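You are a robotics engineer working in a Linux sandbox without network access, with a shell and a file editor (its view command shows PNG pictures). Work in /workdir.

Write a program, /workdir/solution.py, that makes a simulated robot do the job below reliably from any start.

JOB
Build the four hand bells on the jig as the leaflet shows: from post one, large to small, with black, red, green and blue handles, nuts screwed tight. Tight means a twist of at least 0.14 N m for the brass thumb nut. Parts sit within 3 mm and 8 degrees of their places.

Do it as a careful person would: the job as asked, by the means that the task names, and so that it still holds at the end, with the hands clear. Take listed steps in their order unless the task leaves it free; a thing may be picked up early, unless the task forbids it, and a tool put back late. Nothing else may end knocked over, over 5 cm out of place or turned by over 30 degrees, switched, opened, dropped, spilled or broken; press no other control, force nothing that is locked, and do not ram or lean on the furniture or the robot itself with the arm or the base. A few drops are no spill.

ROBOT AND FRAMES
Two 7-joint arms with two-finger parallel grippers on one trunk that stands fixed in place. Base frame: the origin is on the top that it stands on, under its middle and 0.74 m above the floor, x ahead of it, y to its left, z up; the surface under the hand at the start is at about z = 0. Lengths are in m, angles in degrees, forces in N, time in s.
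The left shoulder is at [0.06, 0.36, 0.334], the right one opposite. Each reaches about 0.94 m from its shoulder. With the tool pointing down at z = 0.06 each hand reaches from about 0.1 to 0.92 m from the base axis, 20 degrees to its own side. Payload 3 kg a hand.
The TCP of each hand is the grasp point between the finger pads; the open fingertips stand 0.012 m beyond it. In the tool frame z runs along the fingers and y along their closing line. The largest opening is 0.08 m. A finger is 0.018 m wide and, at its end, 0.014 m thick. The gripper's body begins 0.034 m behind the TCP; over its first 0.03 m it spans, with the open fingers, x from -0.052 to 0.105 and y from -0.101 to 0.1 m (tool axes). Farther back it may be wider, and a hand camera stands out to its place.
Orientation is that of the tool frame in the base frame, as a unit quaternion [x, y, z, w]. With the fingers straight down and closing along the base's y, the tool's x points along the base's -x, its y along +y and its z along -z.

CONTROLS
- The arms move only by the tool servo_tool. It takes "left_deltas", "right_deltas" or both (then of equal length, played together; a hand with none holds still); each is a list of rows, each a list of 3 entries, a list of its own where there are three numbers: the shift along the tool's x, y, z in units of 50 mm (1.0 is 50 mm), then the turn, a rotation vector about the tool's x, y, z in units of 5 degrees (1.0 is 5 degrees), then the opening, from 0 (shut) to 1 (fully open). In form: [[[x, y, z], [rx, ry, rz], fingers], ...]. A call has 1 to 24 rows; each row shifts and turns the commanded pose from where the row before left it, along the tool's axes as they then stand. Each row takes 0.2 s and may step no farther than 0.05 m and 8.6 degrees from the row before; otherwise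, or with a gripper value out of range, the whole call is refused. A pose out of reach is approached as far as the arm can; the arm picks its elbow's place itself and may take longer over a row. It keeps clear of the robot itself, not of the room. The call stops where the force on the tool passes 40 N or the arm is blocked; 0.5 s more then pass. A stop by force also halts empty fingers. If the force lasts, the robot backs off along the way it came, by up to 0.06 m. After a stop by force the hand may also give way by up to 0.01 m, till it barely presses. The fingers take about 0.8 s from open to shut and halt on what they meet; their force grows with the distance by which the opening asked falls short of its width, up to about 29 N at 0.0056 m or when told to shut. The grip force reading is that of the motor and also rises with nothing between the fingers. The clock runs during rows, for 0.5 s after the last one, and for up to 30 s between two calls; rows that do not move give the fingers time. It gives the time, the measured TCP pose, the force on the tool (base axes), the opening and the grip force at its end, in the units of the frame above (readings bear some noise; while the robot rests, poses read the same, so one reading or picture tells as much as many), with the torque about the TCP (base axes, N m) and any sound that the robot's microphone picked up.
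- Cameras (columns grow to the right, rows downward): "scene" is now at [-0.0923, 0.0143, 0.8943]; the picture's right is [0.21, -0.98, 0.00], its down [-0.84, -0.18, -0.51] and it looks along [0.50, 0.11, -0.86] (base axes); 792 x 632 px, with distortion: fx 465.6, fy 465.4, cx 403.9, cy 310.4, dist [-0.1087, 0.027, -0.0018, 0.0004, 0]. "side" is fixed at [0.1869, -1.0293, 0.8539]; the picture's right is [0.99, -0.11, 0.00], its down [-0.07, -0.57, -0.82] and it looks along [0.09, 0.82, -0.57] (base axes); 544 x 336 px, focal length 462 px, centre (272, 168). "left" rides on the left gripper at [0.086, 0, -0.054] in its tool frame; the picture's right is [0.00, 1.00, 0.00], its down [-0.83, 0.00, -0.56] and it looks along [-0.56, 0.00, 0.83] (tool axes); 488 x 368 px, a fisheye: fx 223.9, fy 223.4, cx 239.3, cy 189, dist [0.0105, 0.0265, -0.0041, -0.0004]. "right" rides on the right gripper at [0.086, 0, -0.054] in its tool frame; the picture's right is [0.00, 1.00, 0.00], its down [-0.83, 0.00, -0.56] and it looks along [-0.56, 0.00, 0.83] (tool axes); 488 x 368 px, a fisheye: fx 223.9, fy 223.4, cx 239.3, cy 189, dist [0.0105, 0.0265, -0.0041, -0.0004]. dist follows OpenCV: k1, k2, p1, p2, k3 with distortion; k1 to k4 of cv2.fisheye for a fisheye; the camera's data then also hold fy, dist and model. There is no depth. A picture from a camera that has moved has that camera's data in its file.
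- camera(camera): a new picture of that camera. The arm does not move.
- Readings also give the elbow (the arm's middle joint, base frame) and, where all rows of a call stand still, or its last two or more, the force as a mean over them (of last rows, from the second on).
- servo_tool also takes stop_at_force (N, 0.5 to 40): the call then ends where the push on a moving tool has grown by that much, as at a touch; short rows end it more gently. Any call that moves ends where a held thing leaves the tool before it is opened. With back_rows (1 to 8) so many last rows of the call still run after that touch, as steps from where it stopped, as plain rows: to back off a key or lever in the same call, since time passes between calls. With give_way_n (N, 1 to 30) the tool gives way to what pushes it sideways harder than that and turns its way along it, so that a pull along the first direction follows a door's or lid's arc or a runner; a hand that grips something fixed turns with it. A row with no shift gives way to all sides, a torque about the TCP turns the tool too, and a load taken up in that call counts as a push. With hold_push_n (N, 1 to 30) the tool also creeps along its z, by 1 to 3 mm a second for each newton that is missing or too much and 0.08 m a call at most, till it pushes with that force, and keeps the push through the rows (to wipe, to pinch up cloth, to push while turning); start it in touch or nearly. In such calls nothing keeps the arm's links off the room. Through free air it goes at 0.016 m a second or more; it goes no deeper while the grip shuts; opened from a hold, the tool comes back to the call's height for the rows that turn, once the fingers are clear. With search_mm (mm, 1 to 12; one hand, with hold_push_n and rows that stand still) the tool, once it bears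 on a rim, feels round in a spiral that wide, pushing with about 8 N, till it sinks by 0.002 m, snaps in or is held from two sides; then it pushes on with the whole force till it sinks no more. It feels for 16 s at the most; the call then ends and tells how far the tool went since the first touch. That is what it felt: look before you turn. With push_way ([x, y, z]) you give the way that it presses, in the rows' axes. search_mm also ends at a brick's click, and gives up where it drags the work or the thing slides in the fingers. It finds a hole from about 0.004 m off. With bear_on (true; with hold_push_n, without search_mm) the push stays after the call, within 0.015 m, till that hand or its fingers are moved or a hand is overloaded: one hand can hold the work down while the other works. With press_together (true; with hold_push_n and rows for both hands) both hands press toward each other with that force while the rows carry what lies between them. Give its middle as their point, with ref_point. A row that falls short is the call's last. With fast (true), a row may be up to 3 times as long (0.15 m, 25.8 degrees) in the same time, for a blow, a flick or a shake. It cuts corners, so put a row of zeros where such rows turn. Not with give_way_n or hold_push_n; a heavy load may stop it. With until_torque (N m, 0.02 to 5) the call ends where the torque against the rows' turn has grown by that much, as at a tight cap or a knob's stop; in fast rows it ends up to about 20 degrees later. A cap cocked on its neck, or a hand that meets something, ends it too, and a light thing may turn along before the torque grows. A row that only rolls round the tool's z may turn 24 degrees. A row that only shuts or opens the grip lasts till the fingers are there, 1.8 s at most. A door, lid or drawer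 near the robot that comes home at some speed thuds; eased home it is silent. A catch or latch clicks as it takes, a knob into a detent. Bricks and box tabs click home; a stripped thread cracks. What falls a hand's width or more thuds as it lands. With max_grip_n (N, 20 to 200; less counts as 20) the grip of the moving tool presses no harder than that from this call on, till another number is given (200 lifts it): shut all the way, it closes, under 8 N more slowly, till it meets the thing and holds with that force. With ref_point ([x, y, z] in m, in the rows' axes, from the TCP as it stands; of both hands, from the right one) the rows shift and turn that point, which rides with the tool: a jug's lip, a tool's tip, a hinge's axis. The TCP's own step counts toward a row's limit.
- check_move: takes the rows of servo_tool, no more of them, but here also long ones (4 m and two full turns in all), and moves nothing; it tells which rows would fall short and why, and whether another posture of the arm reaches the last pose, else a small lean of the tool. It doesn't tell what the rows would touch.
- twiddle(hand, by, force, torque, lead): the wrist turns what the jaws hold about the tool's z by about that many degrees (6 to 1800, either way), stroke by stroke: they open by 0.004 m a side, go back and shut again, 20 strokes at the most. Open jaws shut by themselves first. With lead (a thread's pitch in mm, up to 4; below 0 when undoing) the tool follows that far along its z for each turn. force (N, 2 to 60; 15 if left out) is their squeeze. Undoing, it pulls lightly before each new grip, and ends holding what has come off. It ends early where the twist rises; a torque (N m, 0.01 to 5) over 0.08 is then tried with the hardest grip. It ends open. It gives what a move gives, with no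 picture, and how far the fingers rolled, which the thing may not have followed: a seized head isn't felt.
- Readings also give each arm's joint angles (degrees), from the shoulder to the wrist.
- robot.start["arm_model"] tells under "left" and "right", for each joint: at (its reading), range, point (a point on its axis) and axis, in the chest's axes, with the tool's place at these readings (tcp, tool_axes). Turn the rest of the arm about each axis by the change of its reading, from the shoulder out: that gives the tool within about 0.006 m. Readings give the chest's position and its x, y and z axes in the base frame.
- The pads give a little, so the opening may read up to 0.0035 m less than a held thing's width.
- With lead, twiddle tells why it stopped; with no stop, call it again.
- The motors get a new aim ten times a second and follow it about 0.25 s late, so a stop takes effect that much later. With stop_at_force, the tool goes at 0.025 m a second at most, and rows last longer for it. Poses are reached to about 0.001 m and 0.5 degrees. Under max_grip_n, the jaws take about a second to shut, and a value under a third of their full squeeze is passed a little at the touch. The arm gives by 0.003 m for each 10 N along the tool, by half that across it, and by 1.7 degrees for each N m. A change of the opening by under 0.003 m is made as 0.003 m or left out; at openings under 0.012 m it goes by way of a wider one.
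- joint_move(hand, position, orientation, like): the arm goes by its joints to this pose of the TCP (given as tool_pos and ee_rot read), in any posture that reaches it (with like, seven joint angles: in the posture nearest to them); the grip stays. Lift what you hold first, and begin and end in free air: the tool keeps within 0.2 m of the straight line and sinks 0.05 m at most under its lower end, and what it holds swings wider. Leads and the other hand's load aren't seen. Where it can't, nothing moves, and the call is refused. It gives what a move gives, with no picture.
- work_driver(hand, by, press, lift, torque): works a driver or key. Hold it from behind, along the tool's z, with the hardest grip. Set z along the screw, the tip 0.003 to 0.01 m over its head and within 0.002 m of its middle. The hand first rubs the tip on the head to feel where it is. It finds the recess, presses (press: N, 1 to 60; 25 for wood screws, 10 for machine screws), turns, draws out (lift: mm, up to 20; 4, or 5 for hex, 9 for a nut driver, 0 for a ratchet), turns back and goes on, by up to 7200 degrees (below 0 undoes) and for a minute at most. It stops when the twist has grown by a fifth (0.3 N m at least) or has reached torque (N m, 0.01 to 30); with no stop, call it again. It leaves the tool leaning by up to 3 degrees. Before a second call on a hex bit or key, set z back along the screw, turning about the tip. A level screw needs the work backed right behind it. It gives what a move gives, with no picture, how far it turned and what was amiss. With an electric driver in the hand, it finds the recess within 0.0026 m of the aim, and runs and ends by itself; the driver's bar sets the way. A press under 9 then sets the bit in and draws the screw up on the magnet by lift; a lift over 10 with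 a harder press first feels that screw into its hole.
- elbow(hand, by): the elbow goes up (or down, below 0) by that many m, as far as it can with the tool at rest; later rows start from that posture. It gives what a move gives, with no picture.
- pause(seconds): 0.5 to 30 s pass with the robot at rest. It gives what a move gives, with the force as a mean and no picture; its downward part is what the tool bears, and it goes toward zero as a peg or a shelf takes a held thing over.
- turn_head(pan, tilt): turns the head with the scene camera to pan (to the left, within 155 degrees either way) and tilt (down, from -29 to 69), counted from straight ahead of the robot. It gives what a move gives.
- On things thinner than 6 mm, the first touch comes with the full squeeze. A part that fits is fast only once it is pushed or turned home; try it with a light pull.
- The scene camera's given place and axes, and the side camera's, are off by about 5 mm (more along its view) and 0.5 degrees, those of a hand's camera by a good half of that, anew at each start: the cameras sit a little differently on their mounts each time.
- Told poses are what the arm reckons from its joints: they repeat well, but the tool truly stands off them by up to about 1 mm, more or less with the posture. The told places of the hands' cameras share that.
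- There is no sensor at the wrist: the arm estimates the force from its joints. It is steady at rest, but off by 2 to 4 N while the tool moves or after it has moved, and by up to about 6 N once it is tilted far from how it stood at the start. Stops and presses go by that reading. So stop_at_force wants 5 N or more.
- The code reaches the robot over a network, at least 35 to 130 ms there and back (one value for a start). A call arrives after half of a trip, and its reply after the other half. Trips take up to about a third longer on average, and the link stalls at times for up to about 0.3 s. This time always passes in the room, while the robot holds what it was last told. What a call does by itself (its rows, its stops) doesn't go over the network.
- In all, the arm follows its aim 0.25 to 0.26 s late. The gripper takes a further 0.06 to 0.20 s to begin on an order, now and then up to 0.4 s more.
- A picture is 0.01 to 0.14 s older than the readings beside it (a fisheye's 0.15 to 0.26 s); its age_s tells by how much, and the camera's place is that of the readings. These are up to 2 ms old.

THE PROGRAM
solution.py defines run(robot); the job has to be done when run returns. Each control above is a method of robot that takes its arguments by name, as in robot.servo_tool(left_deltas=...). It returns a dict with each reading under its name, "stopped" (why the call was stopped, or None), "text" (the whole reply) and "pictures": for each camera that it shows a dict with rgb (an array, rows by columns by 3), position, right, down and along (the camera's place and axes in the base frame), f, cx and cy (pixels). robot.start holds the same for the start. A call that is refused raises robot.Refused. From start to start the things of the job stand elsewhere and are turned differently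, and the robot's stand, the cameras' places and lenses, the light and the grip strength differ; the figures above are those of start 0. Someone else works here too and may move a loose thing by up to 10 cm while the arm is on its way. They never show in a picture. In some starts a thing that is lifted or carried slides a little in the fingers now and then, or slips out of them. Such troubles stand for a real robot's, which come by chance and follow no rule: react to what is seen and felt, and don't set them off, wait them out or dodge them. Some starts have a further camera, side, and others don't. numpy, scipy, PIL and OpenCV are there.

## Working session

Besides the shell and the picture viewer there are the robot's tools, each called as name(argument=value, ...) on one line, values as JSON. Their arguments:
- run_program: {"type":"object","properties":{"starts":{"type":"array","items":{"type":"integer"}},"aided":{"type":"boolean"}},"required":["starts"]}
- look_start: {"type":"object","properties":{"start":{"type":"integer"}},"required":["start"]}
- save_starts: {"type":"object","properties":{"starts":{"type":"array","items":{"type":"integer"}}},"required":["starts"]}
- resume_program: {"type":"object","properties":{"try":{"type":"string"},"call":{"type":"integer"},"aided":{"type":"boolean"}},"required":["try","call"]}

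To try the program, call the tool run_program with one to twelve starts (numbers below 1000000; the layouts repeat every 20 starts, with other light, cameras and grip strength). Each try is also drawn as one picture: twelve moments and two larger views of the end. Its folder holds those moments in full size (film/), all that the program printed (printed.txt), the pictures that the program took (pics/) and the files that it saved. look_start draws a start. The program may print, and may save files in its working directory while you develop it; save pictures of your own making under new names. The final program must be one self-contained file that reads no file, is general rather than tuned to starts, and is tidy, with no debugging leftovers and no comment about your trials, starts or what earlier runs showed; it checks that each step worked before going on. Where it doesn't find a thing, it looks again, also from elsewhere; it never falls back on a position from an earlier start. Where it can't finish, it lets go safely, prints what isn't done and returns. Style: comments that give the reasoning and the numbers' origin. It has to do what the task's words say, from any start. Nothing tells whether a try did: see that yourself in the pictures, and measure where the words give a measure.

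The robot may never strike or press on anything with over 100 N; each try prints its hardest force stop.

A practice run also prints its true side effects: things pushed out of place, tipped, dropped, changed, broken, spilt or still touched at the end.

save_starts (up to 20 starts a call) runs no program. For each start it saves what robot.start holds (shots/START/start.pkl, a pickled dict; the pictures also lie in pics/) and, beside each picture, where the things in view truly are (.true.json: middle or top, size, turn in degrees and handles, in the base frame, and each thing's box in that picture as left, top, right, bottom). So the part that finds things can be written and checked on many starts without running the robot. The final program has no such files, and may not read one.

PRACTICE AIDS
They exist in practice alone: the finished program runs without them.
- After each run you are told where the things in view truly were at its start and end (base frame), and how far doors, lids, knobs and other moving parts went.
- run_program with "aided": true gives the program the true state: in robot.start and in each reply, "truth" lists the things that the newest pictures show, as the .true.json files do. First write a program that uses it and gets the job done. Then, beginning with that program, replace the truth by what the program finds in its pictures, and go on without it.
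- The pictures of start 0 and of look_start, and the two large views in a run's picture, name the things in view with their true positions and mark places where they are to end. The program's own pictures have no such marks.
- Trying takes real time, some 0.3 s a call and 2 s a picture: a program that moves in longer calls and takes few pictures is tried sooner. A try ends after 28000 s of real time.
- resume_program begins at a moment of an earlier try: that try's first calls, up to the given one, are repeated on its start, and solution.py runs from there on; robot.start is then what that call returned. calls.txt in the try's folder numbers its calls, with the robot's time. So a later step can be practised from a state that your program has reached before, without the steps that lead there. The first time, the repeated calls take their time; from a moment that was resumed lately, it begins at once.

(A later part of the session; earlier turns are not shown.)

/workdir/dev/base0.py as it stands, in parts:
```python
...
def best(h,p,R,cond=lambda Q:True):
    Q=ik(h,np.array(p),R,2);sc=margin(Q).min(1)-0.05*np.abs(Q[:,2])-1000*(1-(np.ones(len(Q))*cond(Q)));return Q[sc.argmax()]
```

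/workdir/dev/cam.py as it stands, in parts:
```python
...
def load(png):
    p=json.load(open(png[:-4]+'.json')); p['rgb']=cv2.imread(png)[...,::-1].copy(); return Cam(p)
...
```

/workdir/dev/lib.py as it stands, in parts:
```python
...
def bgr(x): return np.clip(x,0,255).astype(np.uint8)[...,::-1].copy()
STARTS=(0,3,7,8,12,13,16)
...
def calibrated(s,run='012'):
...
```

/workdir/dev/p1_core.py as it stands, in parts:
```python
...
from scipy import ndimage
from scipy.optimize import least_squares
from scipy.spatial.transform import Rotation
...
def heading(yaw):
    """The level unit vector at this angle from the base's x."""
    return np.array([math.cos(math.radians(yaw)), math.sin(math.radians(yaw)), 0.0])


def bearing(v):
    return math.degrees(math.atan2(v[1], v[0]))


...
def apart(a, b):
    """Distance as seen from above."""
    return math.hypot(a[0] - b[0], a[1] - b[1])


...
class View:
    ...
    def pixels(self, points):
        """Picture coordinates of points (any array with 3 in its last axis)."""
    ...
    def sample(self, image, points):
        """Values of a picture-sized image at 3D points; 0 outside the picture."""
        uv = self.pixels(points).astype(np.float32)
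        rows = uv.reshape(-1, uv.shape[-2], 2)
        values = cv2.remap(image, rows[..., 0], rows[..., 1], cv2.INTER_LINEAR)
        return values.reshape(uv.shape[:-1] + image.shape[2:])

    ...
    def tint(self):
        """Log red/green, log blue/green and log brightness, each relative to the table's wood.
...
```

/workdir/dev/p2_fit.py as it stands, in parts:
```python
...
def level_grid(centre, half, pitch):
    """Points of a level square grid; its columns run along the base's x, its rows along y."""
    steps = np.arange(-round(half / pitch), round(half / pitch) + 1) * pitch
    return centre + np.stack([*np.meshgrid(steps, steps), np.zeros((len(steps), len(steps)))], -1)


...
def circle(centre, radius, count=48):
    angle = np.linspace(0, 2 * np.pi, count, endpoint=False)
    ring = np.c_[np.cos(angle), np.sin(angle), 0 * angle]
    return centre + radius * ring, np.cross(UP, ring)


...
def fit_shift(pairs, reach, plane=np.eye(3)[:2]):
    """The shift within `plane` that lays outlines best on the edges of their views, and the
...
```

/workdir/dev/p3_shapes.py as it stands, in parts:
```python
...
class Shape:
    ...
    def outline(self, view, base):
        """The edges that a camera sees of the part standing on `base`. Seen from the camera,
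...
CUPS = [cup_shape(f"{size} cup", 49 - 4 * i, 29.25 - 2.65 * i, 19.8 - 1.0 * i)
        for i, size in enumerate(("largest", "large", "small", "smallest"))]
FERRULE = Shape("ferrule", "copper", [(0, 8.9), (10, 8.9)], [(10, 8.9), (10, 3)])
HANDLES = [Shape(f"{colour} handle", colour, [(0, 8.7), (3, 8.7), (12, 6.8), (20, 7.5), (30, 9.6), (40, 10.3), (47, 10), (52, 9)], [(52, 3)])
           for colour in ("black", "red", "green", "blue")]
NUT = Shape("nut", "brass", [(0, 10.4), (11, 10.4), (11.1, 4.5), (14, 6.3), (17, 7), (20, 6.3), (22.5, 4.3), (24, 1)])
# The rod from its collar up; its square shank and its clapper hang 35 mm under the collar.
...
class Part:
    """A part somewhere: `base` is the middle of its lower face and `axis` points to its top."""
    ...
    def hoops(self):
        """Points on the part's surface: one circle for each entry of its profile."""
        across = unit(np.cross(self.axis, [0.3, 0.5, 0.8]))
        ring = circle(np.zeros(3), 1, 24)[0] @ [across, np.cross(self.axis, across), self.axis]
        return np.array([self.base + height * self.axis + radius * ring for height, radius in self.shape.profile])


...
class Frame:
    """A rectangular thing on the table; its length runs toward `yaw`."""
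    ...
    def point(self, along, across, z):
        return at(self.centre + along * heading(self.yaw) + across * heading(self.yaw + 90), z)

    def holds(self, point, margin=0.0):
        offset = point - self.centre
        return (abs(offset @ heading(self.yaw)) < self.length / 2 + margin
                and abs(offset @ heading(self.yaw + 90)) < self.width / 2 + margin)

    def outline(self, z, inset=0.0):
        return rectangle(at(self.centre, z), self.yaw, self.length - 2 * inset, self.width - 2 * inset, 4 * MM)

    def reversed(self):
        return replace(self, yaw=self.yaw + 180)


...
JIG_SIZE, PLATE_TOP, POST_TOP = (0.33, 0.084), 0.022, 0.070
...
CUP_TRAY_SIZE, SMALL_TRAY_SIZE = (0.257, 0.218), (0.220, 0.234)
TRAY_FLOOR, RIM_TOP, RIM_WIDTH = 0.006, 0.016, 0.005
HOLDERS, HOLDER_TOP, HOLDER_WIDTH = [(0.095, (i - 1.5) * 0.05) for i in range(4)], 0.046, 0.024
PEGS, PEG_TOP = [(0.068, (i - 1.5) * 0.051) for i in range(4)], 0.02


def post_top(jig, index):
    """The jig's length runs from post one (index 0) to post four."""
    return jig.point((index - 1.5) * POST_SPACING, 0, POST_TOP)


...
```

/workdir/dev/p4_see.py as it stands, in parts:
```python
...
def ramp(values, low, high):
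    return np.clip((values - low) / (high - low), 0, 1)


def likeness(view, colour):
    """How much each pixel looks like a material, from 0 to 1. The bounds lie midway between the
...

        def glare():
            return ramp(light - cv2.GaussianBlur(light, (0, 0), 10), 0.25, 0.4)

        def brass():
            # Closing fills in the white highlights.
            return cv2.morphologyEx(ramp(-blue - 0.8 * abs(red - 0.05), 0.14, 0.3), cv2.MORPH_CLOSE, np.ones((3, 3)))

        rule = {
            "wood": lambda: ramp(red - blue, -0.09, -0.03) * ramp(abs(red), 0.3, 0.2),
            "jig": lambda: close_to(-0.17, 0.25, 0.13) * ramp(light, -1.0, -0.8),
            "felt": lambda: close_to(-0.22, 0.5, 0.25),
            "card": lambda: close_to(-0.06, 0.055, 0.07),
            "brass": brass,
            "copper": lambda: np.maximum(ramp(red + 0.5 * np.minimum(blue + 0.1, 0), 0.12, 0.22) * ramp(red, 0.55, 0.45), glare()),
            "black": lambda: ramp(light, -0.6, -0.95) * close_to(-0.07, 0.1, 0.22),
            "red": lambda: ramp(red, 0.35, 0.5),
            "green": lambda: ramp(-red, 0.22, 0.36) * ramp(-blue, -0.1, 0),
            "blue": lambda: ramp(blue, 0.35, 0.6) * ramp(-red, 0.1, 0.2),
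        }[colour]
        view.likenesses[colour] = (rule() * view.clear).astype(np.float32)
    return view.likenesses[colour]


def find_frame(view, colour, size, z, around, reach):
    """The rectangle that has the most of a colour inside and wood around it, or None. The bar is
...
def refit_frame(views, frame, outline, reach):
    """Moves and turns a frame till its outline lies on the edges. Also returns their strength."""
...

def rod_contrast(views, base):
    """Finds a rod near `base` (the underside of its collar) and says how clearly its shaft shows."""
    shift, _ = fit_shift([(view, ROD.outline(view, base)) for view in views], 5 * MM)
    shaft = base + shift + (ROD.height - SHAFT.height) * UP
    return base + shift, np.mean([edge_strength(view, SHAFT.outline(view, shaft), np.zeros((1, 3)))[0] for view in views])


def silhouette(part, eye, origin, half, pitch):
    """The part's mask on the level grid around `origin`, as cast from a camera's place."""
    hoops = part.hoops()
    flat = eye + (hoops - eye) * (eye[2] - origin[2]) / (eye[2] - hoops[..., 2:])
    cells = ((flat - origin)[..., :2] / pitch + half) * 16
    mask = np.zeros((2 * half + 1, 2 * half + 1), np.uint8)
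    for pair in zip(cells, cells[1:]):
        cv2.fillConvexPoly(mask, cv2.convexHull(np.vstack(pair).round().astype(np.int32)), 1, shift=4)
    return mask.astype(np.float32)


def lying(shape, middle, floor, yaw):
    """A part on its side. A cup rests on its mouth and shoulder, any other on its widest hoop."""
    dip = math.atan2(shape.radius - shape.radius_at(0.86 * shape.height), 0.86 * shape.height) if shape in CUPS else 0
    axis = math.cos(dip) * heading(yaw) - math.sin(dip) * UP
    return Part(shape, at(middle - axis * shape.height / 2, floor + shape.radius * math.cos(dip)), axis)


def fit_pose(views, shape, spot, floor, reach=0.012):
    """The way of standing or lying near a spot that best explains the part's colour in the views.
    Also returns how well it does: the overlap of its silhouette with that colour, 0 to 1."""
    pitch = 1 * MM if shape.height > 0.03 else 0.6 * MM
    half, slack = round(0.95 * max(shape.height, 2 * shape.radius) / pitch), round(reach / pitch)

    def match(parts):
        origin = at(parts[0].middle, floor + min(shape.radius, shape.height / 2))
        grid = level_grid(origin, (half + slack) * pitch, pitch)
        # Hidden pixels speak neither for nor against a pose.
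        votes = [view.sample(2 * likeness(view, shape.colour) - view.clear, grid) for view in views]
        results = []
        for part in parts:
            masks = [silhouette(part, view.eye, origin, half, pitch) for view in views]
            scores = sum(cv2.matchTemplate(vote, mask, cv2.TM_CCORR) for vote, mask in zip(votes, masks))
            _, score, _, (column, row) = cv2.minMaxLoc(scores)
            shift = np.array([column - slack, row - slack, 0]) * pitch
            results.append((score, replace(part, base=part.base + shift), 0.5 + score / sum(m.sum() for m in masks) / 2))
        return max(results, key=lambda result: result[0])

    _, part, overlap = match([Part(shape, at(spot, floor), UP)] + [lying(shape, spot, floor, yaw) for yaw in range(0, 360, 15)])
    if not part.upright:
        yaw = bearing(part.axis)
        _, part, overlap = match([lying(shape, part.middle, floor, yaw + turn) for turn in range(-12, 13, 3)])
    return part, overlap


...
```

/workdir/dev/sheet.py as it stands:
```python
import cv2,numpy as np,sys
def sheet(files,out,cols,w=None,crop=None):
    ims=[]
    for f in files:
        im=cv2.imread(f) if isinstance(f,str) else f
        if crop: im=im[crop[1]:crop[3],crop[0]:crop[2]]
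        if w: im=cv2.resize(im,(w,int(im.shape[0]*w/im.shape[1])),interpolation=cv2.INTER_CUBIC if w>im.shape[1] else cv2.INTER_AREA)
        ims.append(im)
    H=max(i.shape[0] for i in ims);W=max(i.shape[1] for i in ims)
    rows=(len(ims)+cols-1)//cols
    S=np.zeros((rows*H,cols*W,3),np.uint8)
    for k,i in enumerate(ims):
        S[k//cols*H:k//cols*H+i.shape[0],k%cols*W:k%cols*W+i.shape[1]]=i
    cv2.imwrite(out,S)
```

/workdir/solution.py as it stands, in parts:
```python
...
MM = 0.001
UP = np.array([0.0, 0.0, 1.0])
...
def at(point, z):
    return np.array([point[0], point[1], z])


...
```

View /workdir/dev/a.png

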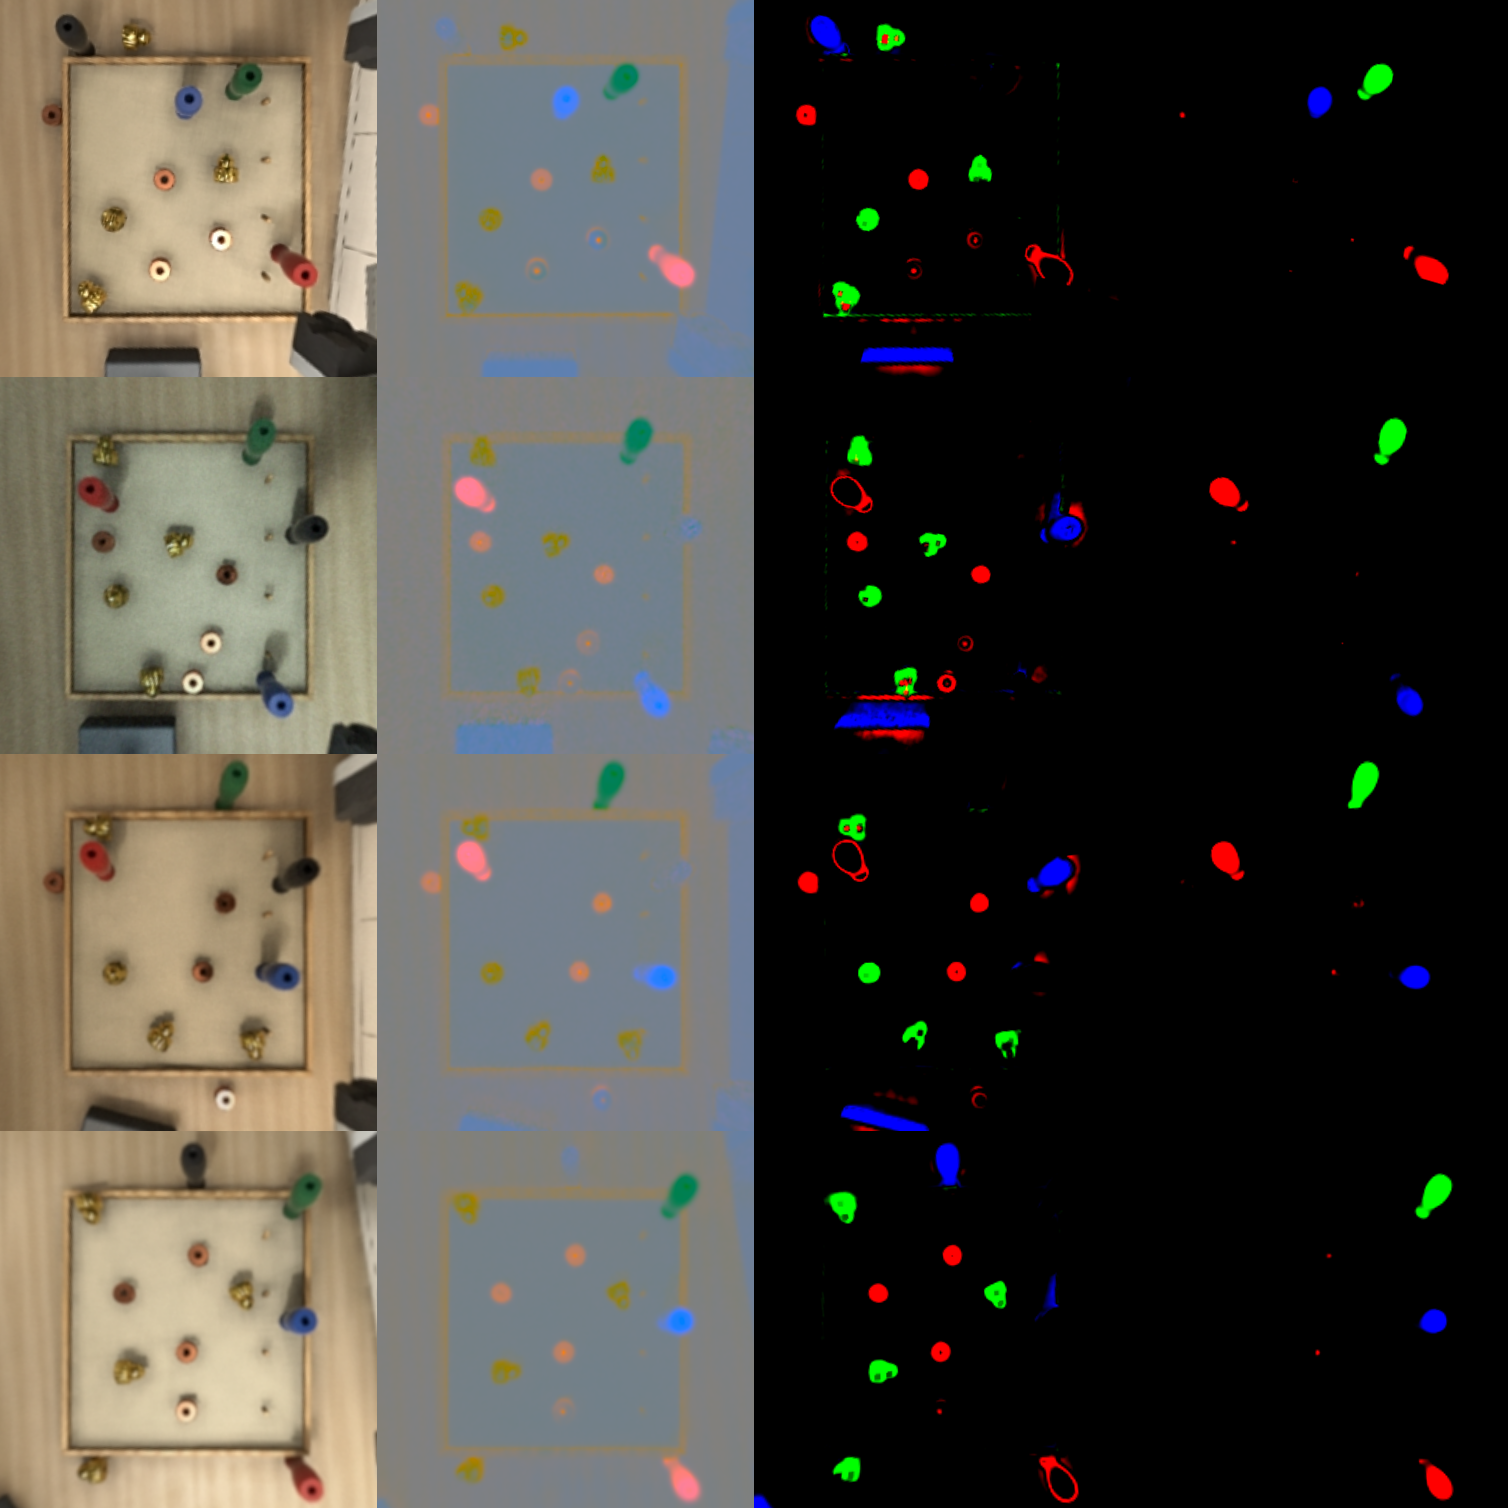

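```bash
cd /workdir/dev; python - <<'E'
s=open('p4_see.py').read()
s=s.replace('''        def glare():
            return ramp(light - cv2.GaussianBlur(light, (0, 0), 10), 0.25, 0.4)

        def brass():
            # Closing fills in the white highlights.
            return cv2.morphologyEx(ramp(-blue - 0.8 * abs(red - 0.05), 0.14, 0.3), cv2.MORPH_CLOSE, np.ones((3, 3)))

''','')
s=s.replace('''"brass": brass,''','''"brass": lambda: ramp(-blue - 0.8 * abs(red - 0.02), 0.08, 0.24),''')
s=s.replace('''np.maximum(ramp(red + 0.5 * np.minimum(blue + 0.1, 0), 0.12, 0.22) * ramp(red, 0.55, 0.45), glare()),''','''ramp(red + 0.5 * np.minimum(blue + 0.1, 0), 0.12, 0.22) * ramp(red, 0.55, 0.45),''')
s=s.replace("ramp(blue, 0.35, 0.6) * ramp(-red, 0.1, 0.2)","ramp(blue, 0.3, 0.45) * ramp(-red, 0.05, 0.15)")
a=s.index('def fit_pose')
s=s[:a]+'''def disc(diameter):
    size = 2 * round(diameter / 2) + 1
    return cv2.getStructuringElement(cv2.MORPH_ELLIPSE, (size, size))


def colour_map(view, colour, grid):
    """A colour's likeness on a level grid, with gaps of up to 6 mm (highlights, bores) filled in."""
    pitch = grid[0, 1, 0] - grid[0, 0, 0]
    return cv2.morphologyEx(view.sample(likeness(view, colour), grid), cv2.MORPH_CLOSE, disc(6 * MM / pitch))


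def match_colour(views, parts, reach):
    """Of several poses of a part, each shifted by up to `reach`, the one whose silhouettes best
    cover its colour in the views. Also returns the fit: the colour's share inside them less that
    in a 3 mm band around them, so 1 at best."""
    shape = parts[0].shape
    pitch = 1 * MM if shape.height > 0.03 else 0.5 * MM
    half, slack = round(1.1 * max(shape.height, 2 * shape.radius) / pitch), round(reach / pitch)
    origin = parts[0].middle
    grid = level_grid(origin, (half + slack) * pitch, pitch)
    # Pixels that the gripper hides count as half coloured.
    maps = [colour_map(view, shape.colour, grid) + (1 - view.sample(view.clear, grid)) / 2 for view in views]
    results = []
    for part in parts:
        fits = 0
        for view, coloured in zip(views, maps):
            inside = silhouette(part, view.eye, origin, half, pitch)
            band = cv2.dilate(inside, disc(6 * MM / pitch)) - inside
            fits += cv2.matchTemplate(coloured, inside / inside.sum() - band / band.sum(), cv2.TM_CCORR) / len(views)
        _, fit, _, (column, row) = cv2.minMaxLoc(fits)
        results.append((replace(part, base=part.base + np.array([column - slack, row - slack, 0]) * pitch), fit))
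    return max(results, key=lambda result: result[1])


def fit_pose(views, shape, spot, floor):
    """The way of standing or lying near a spot that fits the part's colour best, and that fit."""
    poses = [Part(shape, at(spot, floor), UP)] + [lying(shape, spot, floor, yaw) for yaw in range(0, 360, 20)]
    part, fit = match_colour(views, poses, 10 * MM)
    if part.upright:
        return part, fit
    return match_colour(views, [lying(shape, part.middle, floor, bearing(part.axis) + turn) for turn in range(-15, 16, 3)], 3 * MM)


def peaks(score, grid, least, spacing):
    """The points of a grid where a score peaks, the highest first."""
    top = (score > least) & (score == ndimage.maximum_filter(score, round(spacing / (grid[0, 1, 0] - grid[0, 0, 0]))))
    return grid[top][np.argsort(-score[top])][:10]


def colour_spots(views, shape, z, centre, half):
    """Places where the views agree on about as much of a part's colour as the part has."""
    pitch = 1.5 * MM
    grid = level_grid(at(centre, z), half, pitch)
    amount = sum(colour_map(view, shape.colour, grid) for view in views)
    amount /= np.maximum(1, sum(view.sample(view.clear, grid) for view in views))
    # A surround that has the colour too marks something larger than the part.
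    near, around = (cv2.GaussianBlur(amount, (0, 0), share * shape.radius / pitch) for share in (0.6, 2))
    return peaks(near - around, grid, 0.25, 2 * shape.radius)


def bore_spots(views, z, centre, half):
    """Places where the views agree on a dark hole in a lighter ring. That finds a standing
    ferrule even where its top mirrors the lamp and shows no colour."""
    grid = level_grid(at(centre, z), half, 1 * MM)
    depths = []
    for view in views:
        light = cv2.GaussianBlur(view.sample(view.tint[..., 2].copy(), grid), (0, 0), 1)
        ring = np.zeros((13, 13), np.uint8)
        cv2.circle(ring, (6, 6), 6, 1)
        depths.append(np.where(view.sample(view.clear, grid) > 0.5, cv2.erode(light, ring) - light, np.nan))
    return peaks(np.nan_to_num(np.fmin.reduce(depths)), grid, 0.15, 0.016)
'''
open('p4_see.py','w').write(s)
s=open('p3_shapes.py').read()
s=s.replace("[(0, 10.4), (11, 10.4), (11.1, 4.5), (14, 6.3), (17, 7), (20, 6.3), (22.5, 4.3), (24, 1)]","[(0, 10.4), (11, 10.4), (11.1, 5), (14, 6.3), (17, 7), (20, 6.3), (22.5, 4.3), (25, 1)]")
open('p3_shapes.py','w').write(s)
E
cat > t3.py <<'E'
from lib import *
import pickle,time
F=pickle.load(open('frames.pkl','rb'))
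ims=[]
for s in STARTS:
    V,T,A=calibrated(s);t0=time.time()
    tr=Frame(np.array([0.325,-0.123-(0.1 if s in(8,13,16) else 0),0]),0,*SMALL_TRAY_SIZE);vs=[V['tray0'],V['tray1']]
    k=3;im=cv2.resize(bgr(vs[0].rgb),None,fx=k,fy=k,interpolation=cv2.INTER_CUBIC)
    txt=[]
    def show(part,o,x=''):
            sh=part.shape
            tt=[np.array(t['centre']) for n in T if sh.name.split()[0] in n for t in T[n]]
            e=min([np.linalg.norm(part.middle-t) for t in tt],default=0)
            txt.append(f"{sh.name[:3]}{'U' if part.upright else 'L'}{o:.2f}{x}"+(f"/{e*1000:.0f}" if tt else ''))
            for u in vs[0].pixels(part.hoops()[[0,len(sh.profile)//4 or -1,-1]].reshape(-1,3)): cv2.circle(im,tuple(((u+.5)*k-.5).round().astype(int)),1,(255,255,0) if o>0.5 else (255,0,255),-1)
    for p in bore_spots(vs,0.014,tr.centre,0.2):
        b=at(p,TRAY_FLOOR if tr.holds(p) else 0)
        d,e=fit_shift([(v,FERRULE.outline(v,b)) for v in vs],3*MM)
        show(Part(FERRULE,b+d,UP),e)
    txt.append('\n  ')
    for sh in [NUT,*HANDLES]:
        for z in ([0.015] if sh.height<0.03 else [0.045,0.015]):
          for p in colour_spots(vs,sh,z,tr.centre,0.2):
            part,o=fit_pose(vs,sh,p,TRAY_FLOOR if tr.holds(p) else 0)
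            if o>0.35: show(part,o)
    print(s,round(time.time()-t0,1),' '.join(txt))
    m=(vs[0].pixels(tr.centre)*k).astype(int);ims.append(im[max(0,m[1]-400):m[1]+400,max(0,m[0]-400):m[0]+400])
sheet([ims[i] for i in(1,2,3,5)],'a.png',2)
E
python t3.py
```

```text
0 1.0 ferU0.70/1 ferU0.69/1 ferU0.57/1 ferU0.54/80 ferU0.43/75 ferU0.51/82 ferU0.48/120 ferU0.59/1 ferU0.25/43 ferU0.31/51 
   nutL0.79 nutL0.65 nutL0.78 nutU0.82 blaU0.69/1 blaU0.63/4 blaL0.47/285 blaL0.38/280 redU0.53/1 redL0.43/16 greU0.76/1 greU0.72/1 bluU0.81 bluU0.78
3 1.0 ferU0.65/1 ferU0.83/1 ferU0.60/84 ferU0.49/48 ferU0.55/93 ferU0.75/1 ferU0.42/135 ferU0.23/40 ferU0.62/1 ferU0.40/57 
   nutL0.81 nutL0.76 nutU0.80 nutL0.76 blaU0.64/1 blaL0.38/207 blaL0.39/225 blaU0.60/4 blaL0.55/210 blaL0.49/230 redU0.76/1 redU0.71/1 greU0.74/2 greU0.57/7 bluU0.62 bluU0.58
7 1.1 ferU0.53/105 ferU0.78/2 ferU0.55/52 ferU0.51/112 ferU0.64/1 ferU0.53/2 ferU0.53/2 ferU0.25/86 ferU0.25/70 ferU0.39/12 
   nutL0.78 nutL0.71 nutU0.80 nutL0.72 blaU0.67/3 blaU0.63/2 blaL0.40/240 redU0.69/2 redU0.65/2 greU0.46/26 greL0.69/2 bluU0.71 bluU0.69
8 1.0 ferU0.47/43 ferU0.56/75 ferU0.63/1 ferU0.55/78 ferU0.48/119 ferU0.56/1 ferU0.50/1 ferU0.61/1 ferU0.43/53 ferU0.42/62 
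   nutL0.79 nutU0.81 nutL0.73 nutL0.69 blaU0.66/0 blaU0.47/6 blaL0.43/257 blaL0.36/251 redU0.78/1 redU0.74/1 greU0.70/1 greU0.62/6 bluU0.67 bluU0.61
12 1.2 ferU0.43/71 ferU0.56/104 ferU0.53/120 ferU0.69/1 ferU0.55/0 ferU0.59/2 ferU0.50/193 ferU0.26/45 ferU0.44/77 ferU0.60/1 
   nutL0.75 nutL0.83 nutU0.84 nutL0.83 blaU0.68/1 blaU0.60/5 blaL0.42/144 blaL0.48/148 blaL0.40/132 redU0.70/2 redU0.62/5 greU0.67/2 greU0.64/0 bluU0.81 bluU0.71
13 1.3 ferU0.55/107 ferU0.50/2 ferU0.52/133 ferU0.44/3 ferU0.48/118 ferU0.53/91 ferU0.51/2 ferU0.21/67 ferU0.18/67 ferU0.23/66 
   nutL0.76 nutL0.76 nutL0.81 nutL0.81 blaU0.69/1 blaL0.48/357 blaU0.64/3 blaL0.53/350 blaL0.49/357 redU0.56/4 redU0.52/6 greU0.68/1 greU0.61/2 bluU0.68 bluU0.64
16 1.0 ferU0.53/102 ferU0.54/2 ferU0.54/131 ferU0.49/69 ferU0.48/107 ferU0.52/1 ferU0.53/2 ferU0.22/72 ferU0.35/76 ferU0.33/69 
   nutL0.80 nutL0.77 nutL0.71 nutL0.74 blaU0.66/3 blaU0.62/3 blaL0.37/187 blaL0.37/187 redU0.52/1 redU0.48/0 greU0.71/2 greL0.59/18 bluU0.76 bluL0.59
```

View /workdir/dev/a.png

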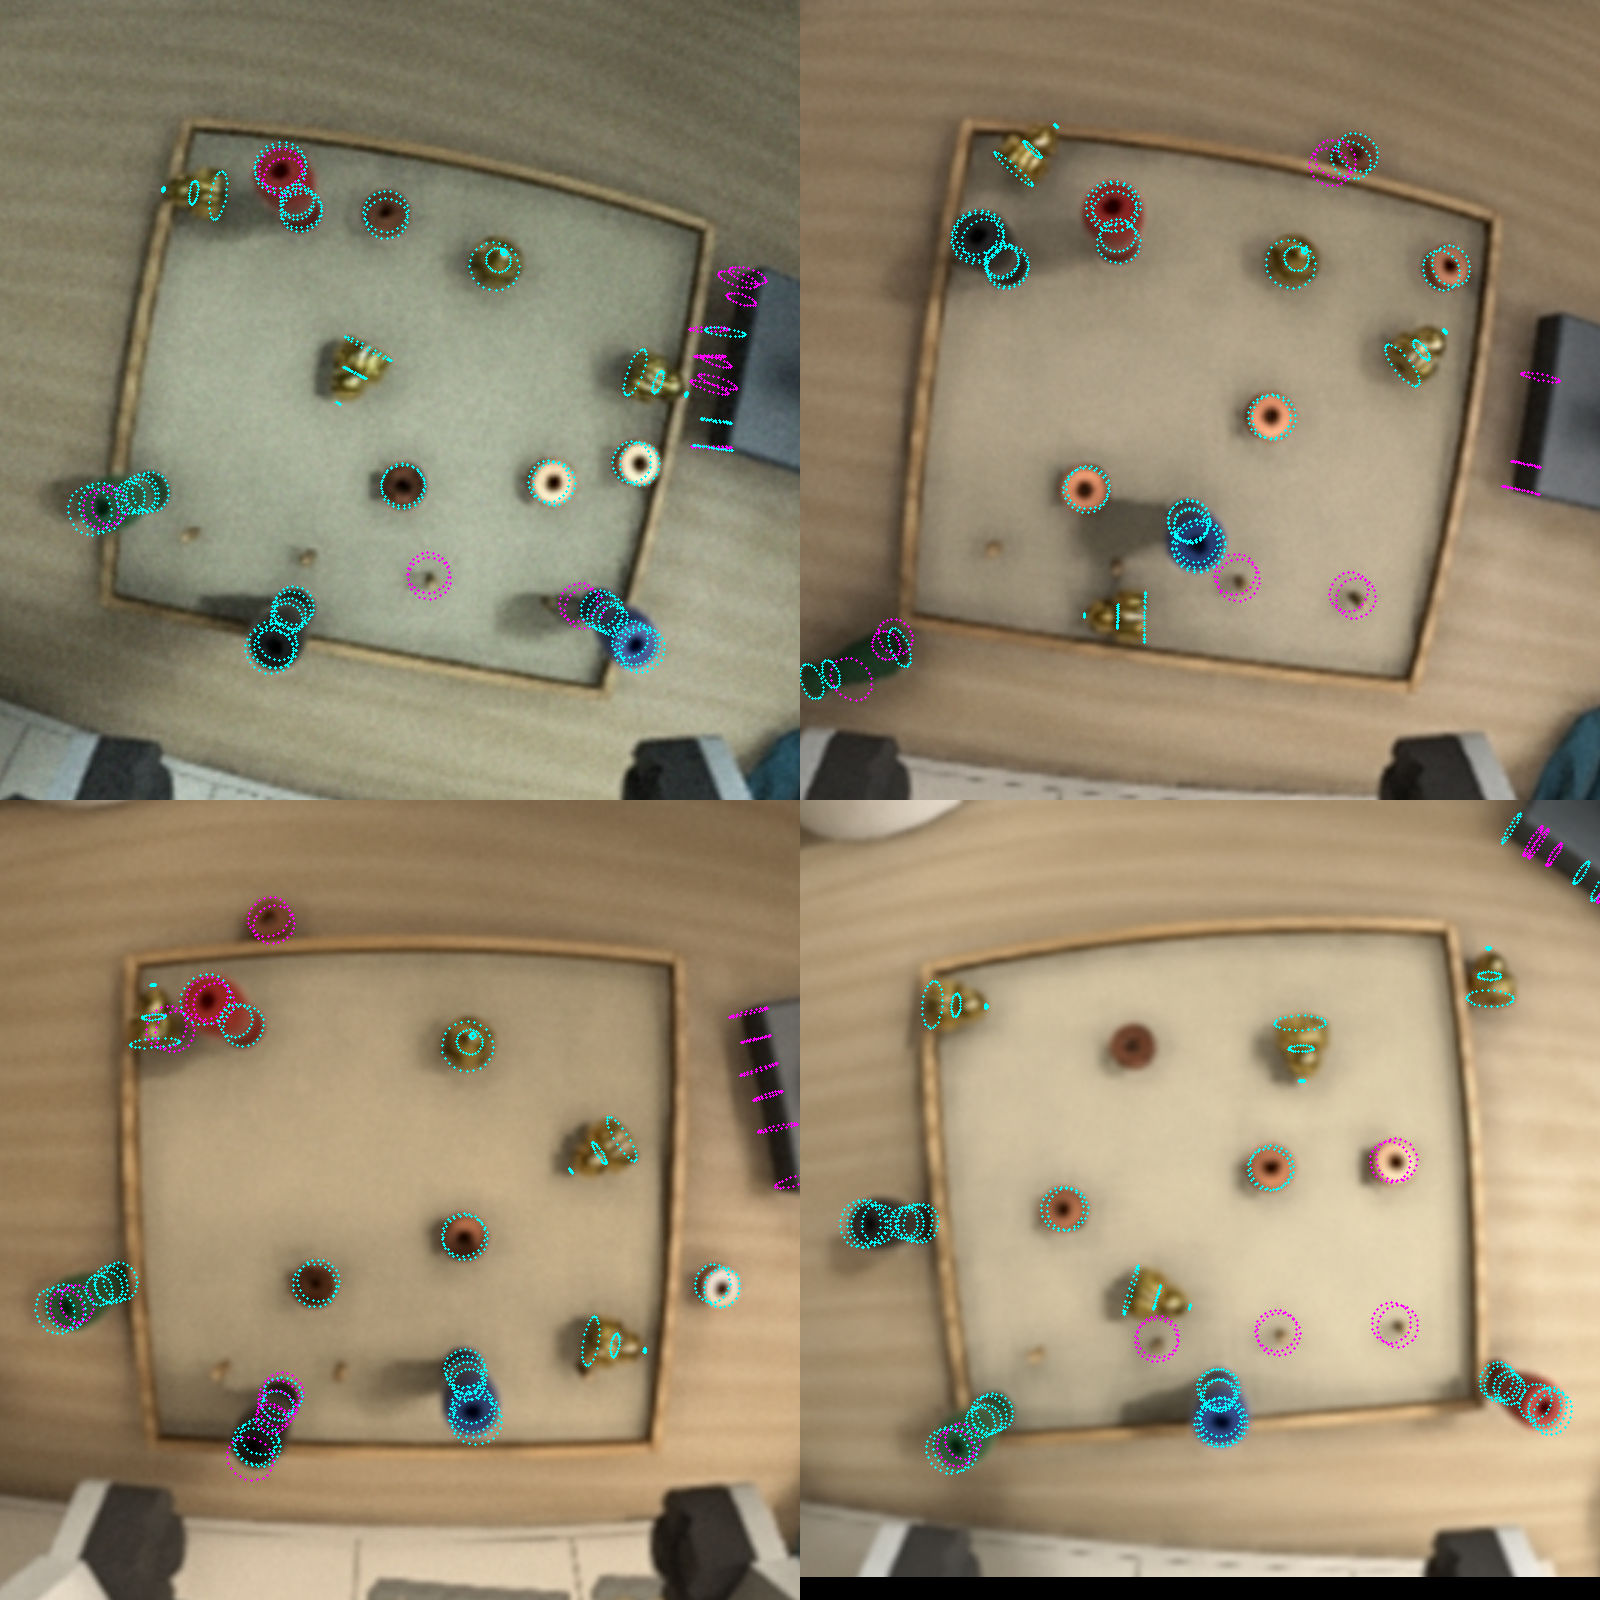

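```bash
cd /workdir/dev; cat > t3.py <<'E'
from lib import *
import time
ims=[]
for s in STARTS:
    V,T,A=calibrated(s);t0=time.time()
    C=np.array([0.334,0.494-(0.1 if s in(8,13,16) else 0),0]);vs=[V['cups0'],V['cups1']]
    txt=[]
    for p in colour_spots(vs,CUPS[2],0.035,C,0.2):
        r=[fit_pose(vs,sh,p,TRAY_FLOOR) for sh in CUPS]
        b=max(r,key=lambda x:x[1])[0].base
        e=[fit_shift([(v,sh.outline(v,b)) for v in vs],5*MM) for sh in CUPS]
        t=min(T['bell cup'],key=lambda t:apart(t['centre'],p))
        k=np.argmax([x[1] for x in e])
        print(s,t['size'][2],[('U' if a.upright else 'L')+f'{o:.2f}' for a,o in r],np.array([x[1] for x in e]),(b+e[k][0]-t['centre'])[:2]*1000)
    g=level_grid(at(C,0.035),0.15,0.001)
    ims.append(np.vstack([bgr(vs[0].sample(vs[0].rgb,g)),bgr(np.dstack([255*colour_map(vs[0],'brass',g)]*3))]))
sheet(ims[:5],'a.png',5)
E
python t3.py
```

```text
0 0.049 ['U0.63', 'U0.63', 'U0.47', 'L0.39'] [0.65 0.6  0.6  0.57] [ 0.3 -1.2]
0 0.045 ['L0.52', 'U0.60', 'U0.62', 'U0.53'] [0.55 0.64 0.54 0.54] [ 0.2 -0.5]
0 0.037 ['L0.37', 'L0.41', 'L0.49', 'L0.57'] [0.13 0.19 0.26 0.28] [  2.82 -13.32]
0 0.041 ['L0.43', 'L0.50', 'U0.58', 'U0.69'] [0.44 0.54 0.66 0.54] [ 0.  -0.9]
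3 0.049 ['U0.72', 'U0.68', 'U0.55', 'L0.47'] [0.79 0.64 0.62 0.63] [-0.1 -1.1]
3 0.045 ['U0.50', 'U0.59', 'L0.56', 'L0.60'] [0.3  0.32 0.3  0.36] [ 4.18 14.94]
3 0.041 ['L0.48', 'L0.55', 'U0.65', 'U0.70'] [0.5  0.61 0.76 0.68] [-0.4 -0.7]
3 0.037 ['L0.39', 'L0.44', 'L0.49', 'U0.58'] [0.41 0.47 0.53 0.69] [-0.1 -0.2]
7 0.049 ['U0.70', 'U0.66', 'U0.49', 'L0.41'] [0.75 0.64 0.61 0.63] [ 0.1 -1.2]
7 0.045 ['L0.48', 'U0.55', 'L0.58', 'U0.64'] [0.47 0.62 0.59 0.61] [-1.5  0. ]
7 0.041 ['L0.46', 'L0.54', 'L0.63', 'U0.72'] [0.46 0.57 0.74 0.62] [-0.3 -0.8]
7 0.037 ['L0.36', 'L0.43', 'L0.50', 'L0.60'] [0.24 0.21 0.23 0.29] [  1.15 -10.73]
8 0.049 ['U0.65', 'U0.58', 'U0.44', 'L0.35'] [0.79 0.69 0.69 0.69] [ 0.  -0.2]
8 0.045 ['L0.51', 'U0.59', 'U0.55', 'U0.54'] [0.62 0.78 0.61 0.59] [-0.6  0.1]
8 0.041 ['L0.41', 'L0.47', 'U0.54', 'U0.62'] [0.52 0.62 0.79 0.64] [-0.4  0.2]
8 0.037 ['L0.35', 'L0.41', 'L0.48', 'L0.56'] [0.23 0.25 0.26 0.25] [ -5.22 -13.17]
12 0.049 ['U0.66', 'U0.63', 'U0.52', 'L0.41'] [0.8  0.65 0.63 0.64] [ 0.5 -0.8]
12 0.037 ['L0.40', 'L0.44', 'L0.52', 'L0.62'] [0.16 0.2  0.21 0.22] [-13.43   2.77]
12 0.045 ['L0.48', 'U0.54', 'L0.58', 'U0.62'] [0.51 0.76 0.64 0.62] [0. 0.]
12 0.041 ['L0.46', 'L0.53', 'U0.61', 'U0.69'] [0.5  0.62 0.79 0.69] [ 0.4 -0.6]
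13 0.049 ['U0.61', 'U0.64', 'U0.59', 'L0.42'] [0.76 0.67 0.65 0.65] [-0.9 -1.2]
13 0.045 ['L0.47', 'U0.53', 'L0.52', 'U0.54'] [0.47 0.46 0.58 0.58] [-1.4  2.1]
13 0.041 ['L0.42', 'L0.48', 'U0.55', 'U0.63'] [0.5  0.61 0.73 0.64] [-0.6 -0.9]
13 0.037 ['L0.34', 'L0.40', 'L0.47', 'L0.55'] [0.25 0.25 0.26 0.26] [-17.1    3.99]
16 0.049 ['U0.59', 'U0.53', 'U0.61', 'L0.48'] [0.47 0.5  0.54 0.61] [ 4.1 -8.9]
16 0.045 ['U0.47', 'U0.54', 'L0.58', 'L0.62'] [0.18 0.2  0.23 0.23] [-14.22   5.39]
16 0.041 ['L0.45', 'L0.52', 'U0.60', 'U0.69'] [0.46 0.57 0.73 0.62] [ 0.7 -0.6]
16 0.037 ['L0.36', 'L0.42', 'L0.48', 'L0.55'] [0.21 0.27 0.29 0.34] [-7.03  4.77]
```

View /workdir/dev/a.png

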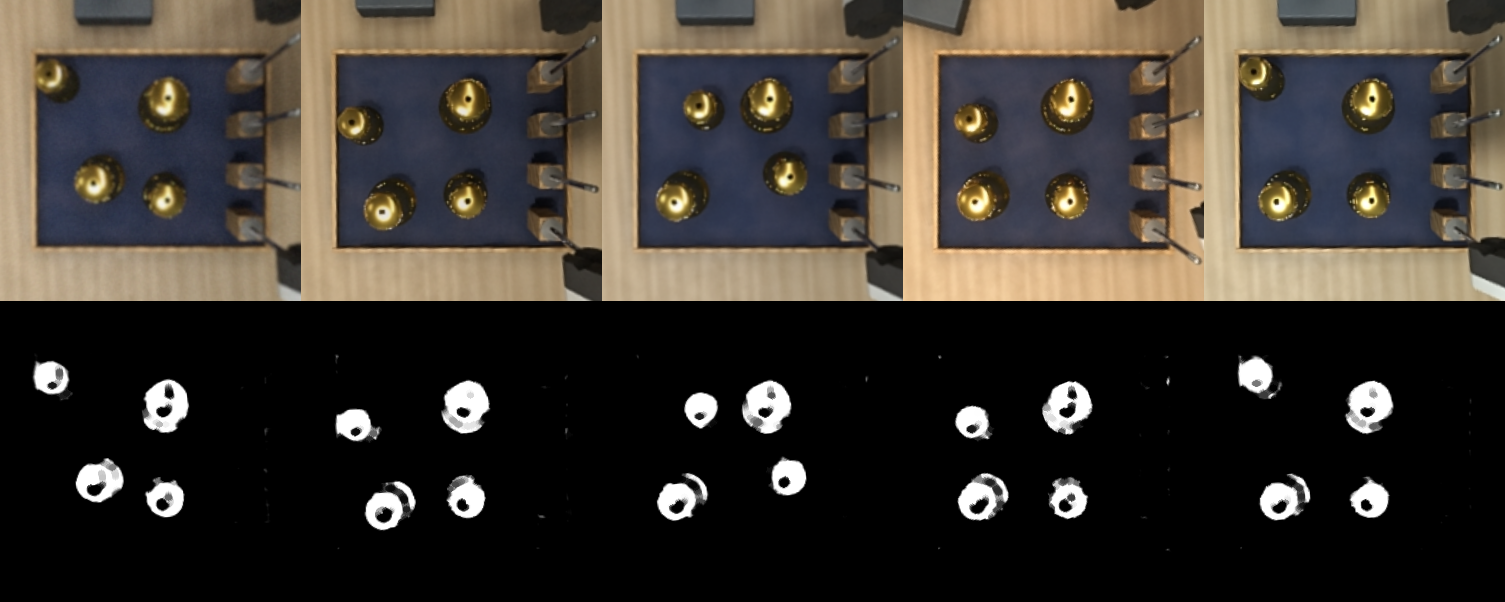

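```bash
cd /workdir/dev; python - <<'E'
s=open('p4_see.py').read()
a=s.index('def rod_contrast'); b=s.index('def silhouette')
s=s[:a]+'''def find_tray(views, colour, size, fittings, around):
    """A tray near a place, with its length toward the end that has the fittings."""
    rough = find_frame(views[0], colour, size, TRAY_FLOOR, around, 0.15)
    if rough is None:
        return None
    # The trays are nearly square, so only the edges tell their length from their width.
    tray, _ = max((refit_frame(views, replace(rough, yaw=rough.yaw + turn), tray_outline, 9 * MM) for turn in (0, 90)),
                  key=lambda result: result[1])

    def floor_showing(frame):
        spots = np.array([circle(frame.point(*place, TRAY_FLOOR + 4 * MM), 1.5 * MM, 8)[0] for place in fittings])
        return np.median(np.mean([view.sample(likeness(view, colour), spots) for view in views], (0, 2)))

    return min(tray, tray.reversed(), key=floor_showing)


def find_clutter(view, fixtures):
    """Cells of the table (middle and height) that are covered by something large, such as the
    leaflet. One picture tells no heights, so each is taken to rise steeply from its near edge."""
    pitch, cell = 4 * MM, 0.02
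    # Nearer than x = 0.38 the robot's own arms fill the head's picture.
    grid = level_grid(np.array([0.38 + 0.8, 0.15, 0]), 0.8, pitch)[:, :round(0.4 / pitch)]
    covered = view.sample(view.clear - np.maximum(likeness(view, "wood"), likeness(view, "card")), grid) > 0.5
    for fixture in fixtures:
        covered &= ~fixture.holds(grid, 0.015)
    covered = cv2.morphologyEx(np.uint8(covered), cv2.MORPH_CLOSE, disc(3))
    covered = cv2.morphologyEx(covered, cv2.MORPH_OPEN, disc(0.05 / pitch)) > 0
    step = round(cell / pitch)
    heights = np.minimum(LEAFLET_SLOPE * (np.cumsum(covered, 1) * pitch + cell / 2), LEAFLET_TOP)
    chosen = covered[::step, ::step]
    return np.c_[grid[::step, ::step][chosen][:, :2], heights[::step, ::step][chosen]]


def fit_standing(views, shape, base, reach):
    """A part standing near `base`, and the strength of its edges."""
    shift, strength = fit_shift([(view, shape.outline(view, base)) for view in views], reach)
    return Part(shape, base + shift, UP), strength


'''+s[b:]
s=s.replace("return grid[top][np.argsort(-score[top])][:10]","return grid[top][np.argsort(-score[top])][:24]")
s=s.replace('''    return peaks(np.nan_to_num(np.fmin.reduce(depths)), grid, 0.15, 0.016)
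''','''    return peaks(np.nan_to_num(np.fmin.reduce(depths)), grid, 0.08, 0.016)


def find_parts(views, shapes, centre, floor_under, half=0.2):
    """The loose parts of these shapes around a place, the clearest first. `floor_under` gives the
    height that a part would rest at, or None where no loose part can be."""
    found = []

    def places(spots):
        return [at(spot, floor_under(spot)) for spot in spots if floor_under(spot) is not None]

    cups = [shape for shape in CUPS if shape in shapes]
    if cups:
        # A cup's skirt mirrors the felt, so only its dome has colour, and only edges tell its size.
        spots = places(colour_spots(views, cups[-1], 0.035, centre, half))
        fits = [[fit_standing(views, shape, spot, 7 * MM) for shape in cups] for spot in spots]
        strengths = np.array([[strength for _, strength in row] for row in fits]).reshape(-1, len(cups))
        for row, column in zip(*linear_sum_assignment(-strengths)):
            part, fit = fits[row][column]
            found.append((part, fit) if fit > 0.5 else fit_pose(views, part.shape, spots[row], spots[row][2]))
    if FERRULE in shapes:
        for spot in places(bore_spots(views, 0.014, centre, half)):
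            part, strength = fit_standing(views, FERRULE, spot, 3 * MM)
            top = circle(part.base + FERRULE.height * UP, 6 * MM)[0]
            # Handles have a bore too, and a nut's knurls can look like one.
            if max(np.mean([view.sample(likeness(view, other.colour), top) for view in views]) for other in (NUT, *HANDLES)) < 0.25:
                found.append((part, strength + 0.05))
    for shape in (NUT, *HANDLES, FERRULE):
        for z in ((0.015, 0.045) if shape in HANDLES else (0.015,)) if shape in shapes else ():
            for spot in places(colour_spots(views, shape, z, centre, half)):
                if shape is not FERRULE or all(apart(spot, part.middle) > 0.012 or fit < 0.45 for part, fit in found):
                    found.append(fit_pose(views, shape, spot, spot[2]))
    parts = []
    for part, fit in sorted(found, key=lambda result: -result[1]):
        overlaps = any(apart(part.middle, other.middle) < 0.8 * (part.shape.radius + other.shape.radius) for other in parts)
        surplus = part.shape in HANDLES and any(other.shape is part.shape for other in parts)
        if fit > 0.45 and not overlaps and not surplus and floor_under(part.middle) is not None:
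            parts.append(part)
    return parts
''')
open('p4_see.py','w').write(s)
s=open('p3_shapes.py').read()
s=s.replace('''        return (abs(offset @ heading(self.yaw)) < self.length / 2 + margin
                and abs(offset @ heading(self.yaw + 90)) < self.width / 2 + margin)''','''        return ((abs(offset @ heading(self.yaw)) < self.length / 2 + margin)
                & (abs(offset @ heading(self.yaw + 90)) < self.width / 2 + margin))''')
s=s.replace('''

def post_top''','''LEAFLET_SLOPE, LEAFLET_TOP = 1.25, 0.23


def post_top''',1)
s=s.replace("PEG_TOP = [(0.068, (i - 1.5) * 0.051) for i in range(4)], 0.02\n","PEG_TOP = [(0.068, (i - 1.5) * 0.051) for i in range(4)], 0.02\n")
open('p3_shapes.py','w').write(s)
s=open('p1_core.py').read()
s=s.replace("import least_squares","import least_squares, linear_sum_assignment")
open('p1_core.py','w').write(s)
E
grep -n -B3 -A3 LEAFLET p3_shapes.py
cat > t3.py <<'E'
from lib import *
import time
ims=[]
for s in STARTS:
    V,T,A=calibrated(s);t0=time.time()
    J=find_frame(V['scene'],'jig',JIG_SIZE,PLATE_TOP,np.array([0.35,0.15,0]),0.55)
    txt=[];tr=[]
    for c,size,fit,tags in(('felt',CUP_TRAY_SIZE,HOLDERS,('cups0','cups1')),('card',SMALL_TRAY_SIZE,PEGS,('tray0','tray1'))):
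        f=find_frame(V['scene'],c,size,TRAY_FLOOR,np.array([0.35,0.15,0]),0.55)
        tr.append(find_tray([V[t] for t in tags],c,size,fit,f.centre))
        txt.append(f'{tr[-1].centre[:2]*1000} {tr[-1].yaw:.1f}' if tr[-1] else f'NONE {f}')
    if None in tr: print(s,txt);continue
    cl=find_clutter(V['scene'],[J,*tr]);t1=time.time()
    def floor(p):
        if J.holds(p,0.005) or (np.hypot(*(cl[:,:2]-p[:2]).T)<0.012).any(): return None
        return TRAY_FLOOR if any(t.holds(p) for t in tr) else 0
    for t,tags in zip(tr,(('cups0','cups1'),('tray0','tray1'))):
        for part in find_parts([V[k] for k in tags],[*CUPS,FERRULE,*HANDLES,NUT],t.centre,floor):
            sh=part.shape
            tt=[np.array(t['centre']) for n in T if (sh.name.split()[0] in n or sh in CUPS and 'cup' in n) for t in T[n] if abs(t['size'][2]-sh.height)<0.002 or sh in HANDLES]
            e=min([np.linalg.norm(part.middle-t) for t in tt],default=0)
            txt.append(f"{sh.name[:3]}{'U' if part.upright else 'L'}"+(f"{e*1000:.0f}" if tt else ''))
    print(s,round(t1-t0,1),round(time.time()-t1,1),len(cl),' '.join(txt))
    v=V['scene'];im=bgr(v.rgb)
    for u,h in zip(v.pixels(cl*[1,1,0]),cl[:,2]): cv2.circle(im,tuple(u.round().astype(int)),2,(255,0,int(h*1000)),-1)
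    ims.append(im[:450])
sheet(ims[:6],'a.png',2)
E
python t3.py
```

```text
99-TRAY_FLOOR, RIM_TOP, RIM_WIDTH = 0.006, 0.016, 0.005
100-HOLDERS, HOLDER_TOP, HOLDER_WIDTH = [(0.095, (i - 1.5) * 0.05) for i in range(4)], 0.046, 0.024
101-PEGS, PEG_TOP = [(0.068, (i - 1.5) * 0.051) for i in range(4)], 0.02
102:LEAFLET_SLOPE, LEAFLET_TOP = 1.25, 0.23
103-
104-
105-def post_top(jig, index):
0 1.6 4.5 631 [334.5 495. ] 0.2 [ 324.5 -123.5] -0.2 smaU1 larU1 larU1 smaU1 bluU nutU bluU nutL nutL greU1 ferU1 ferU1 blaU2 nutL ferU1 ferU1 redU1
3 ['NONE Frame(centre=array([-0.2,  0. ,  0. ]), yaw=18, length=0.257, width=0.218)', '[ 326.  -122.5] 0.0']
7 1.6 4.4 657 [335.  493.5] -0.2 [ 327.  -121.5] 0.2 larU1 larU1 smaU1 smaU1 bluL ferU469 ferU2 nutU nutL nutL bluU nutL greL3 ferU1 redU1 blaU2 ferU2 ferU2
8 1.7 4.8 749 [335.  394.5] 0.0 [ 325.  -222.5] 0.0 ferU530 larU1 larU1 smaU1 bluL nutU nutL redU1 nutL greU2 nutL ferU1 bluU ferU1 blaU1 ferU1 ferU1
12 1.8 5.1 605 [335.5 493.5] -0.2 [ 325.5 -123. ] 0.0 ferU606 larU1 smaU1 smaU1 bluL ferU454 ferU638 nutU nutL nutL bluU nutL ferU1 redU2 blaU1 greU2 ferU1 ferU2 ferU0
13 1.9 4.8 720 [331.5 392. ] -1.0 [ 323. -221.] 0.2 ferU630 larU2 smaU1 smaU1 bluU nutL nutL nutL nutL blaU1 greU1 bluU ferU2 redU3 ferU2 ferU2 ferU3 ferU104
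16 2.0 4.9 671 [336.5 393.5] 0.0 [ 324.5 -223.5] -0.2 larU1 smaU1 larU1 smaU1 bluU ferU459 nutL nutL bluU nutL nutL greU3 blaU3 ferU1 ferU2 ferU2 ferU1 ferU107 ferL126
```

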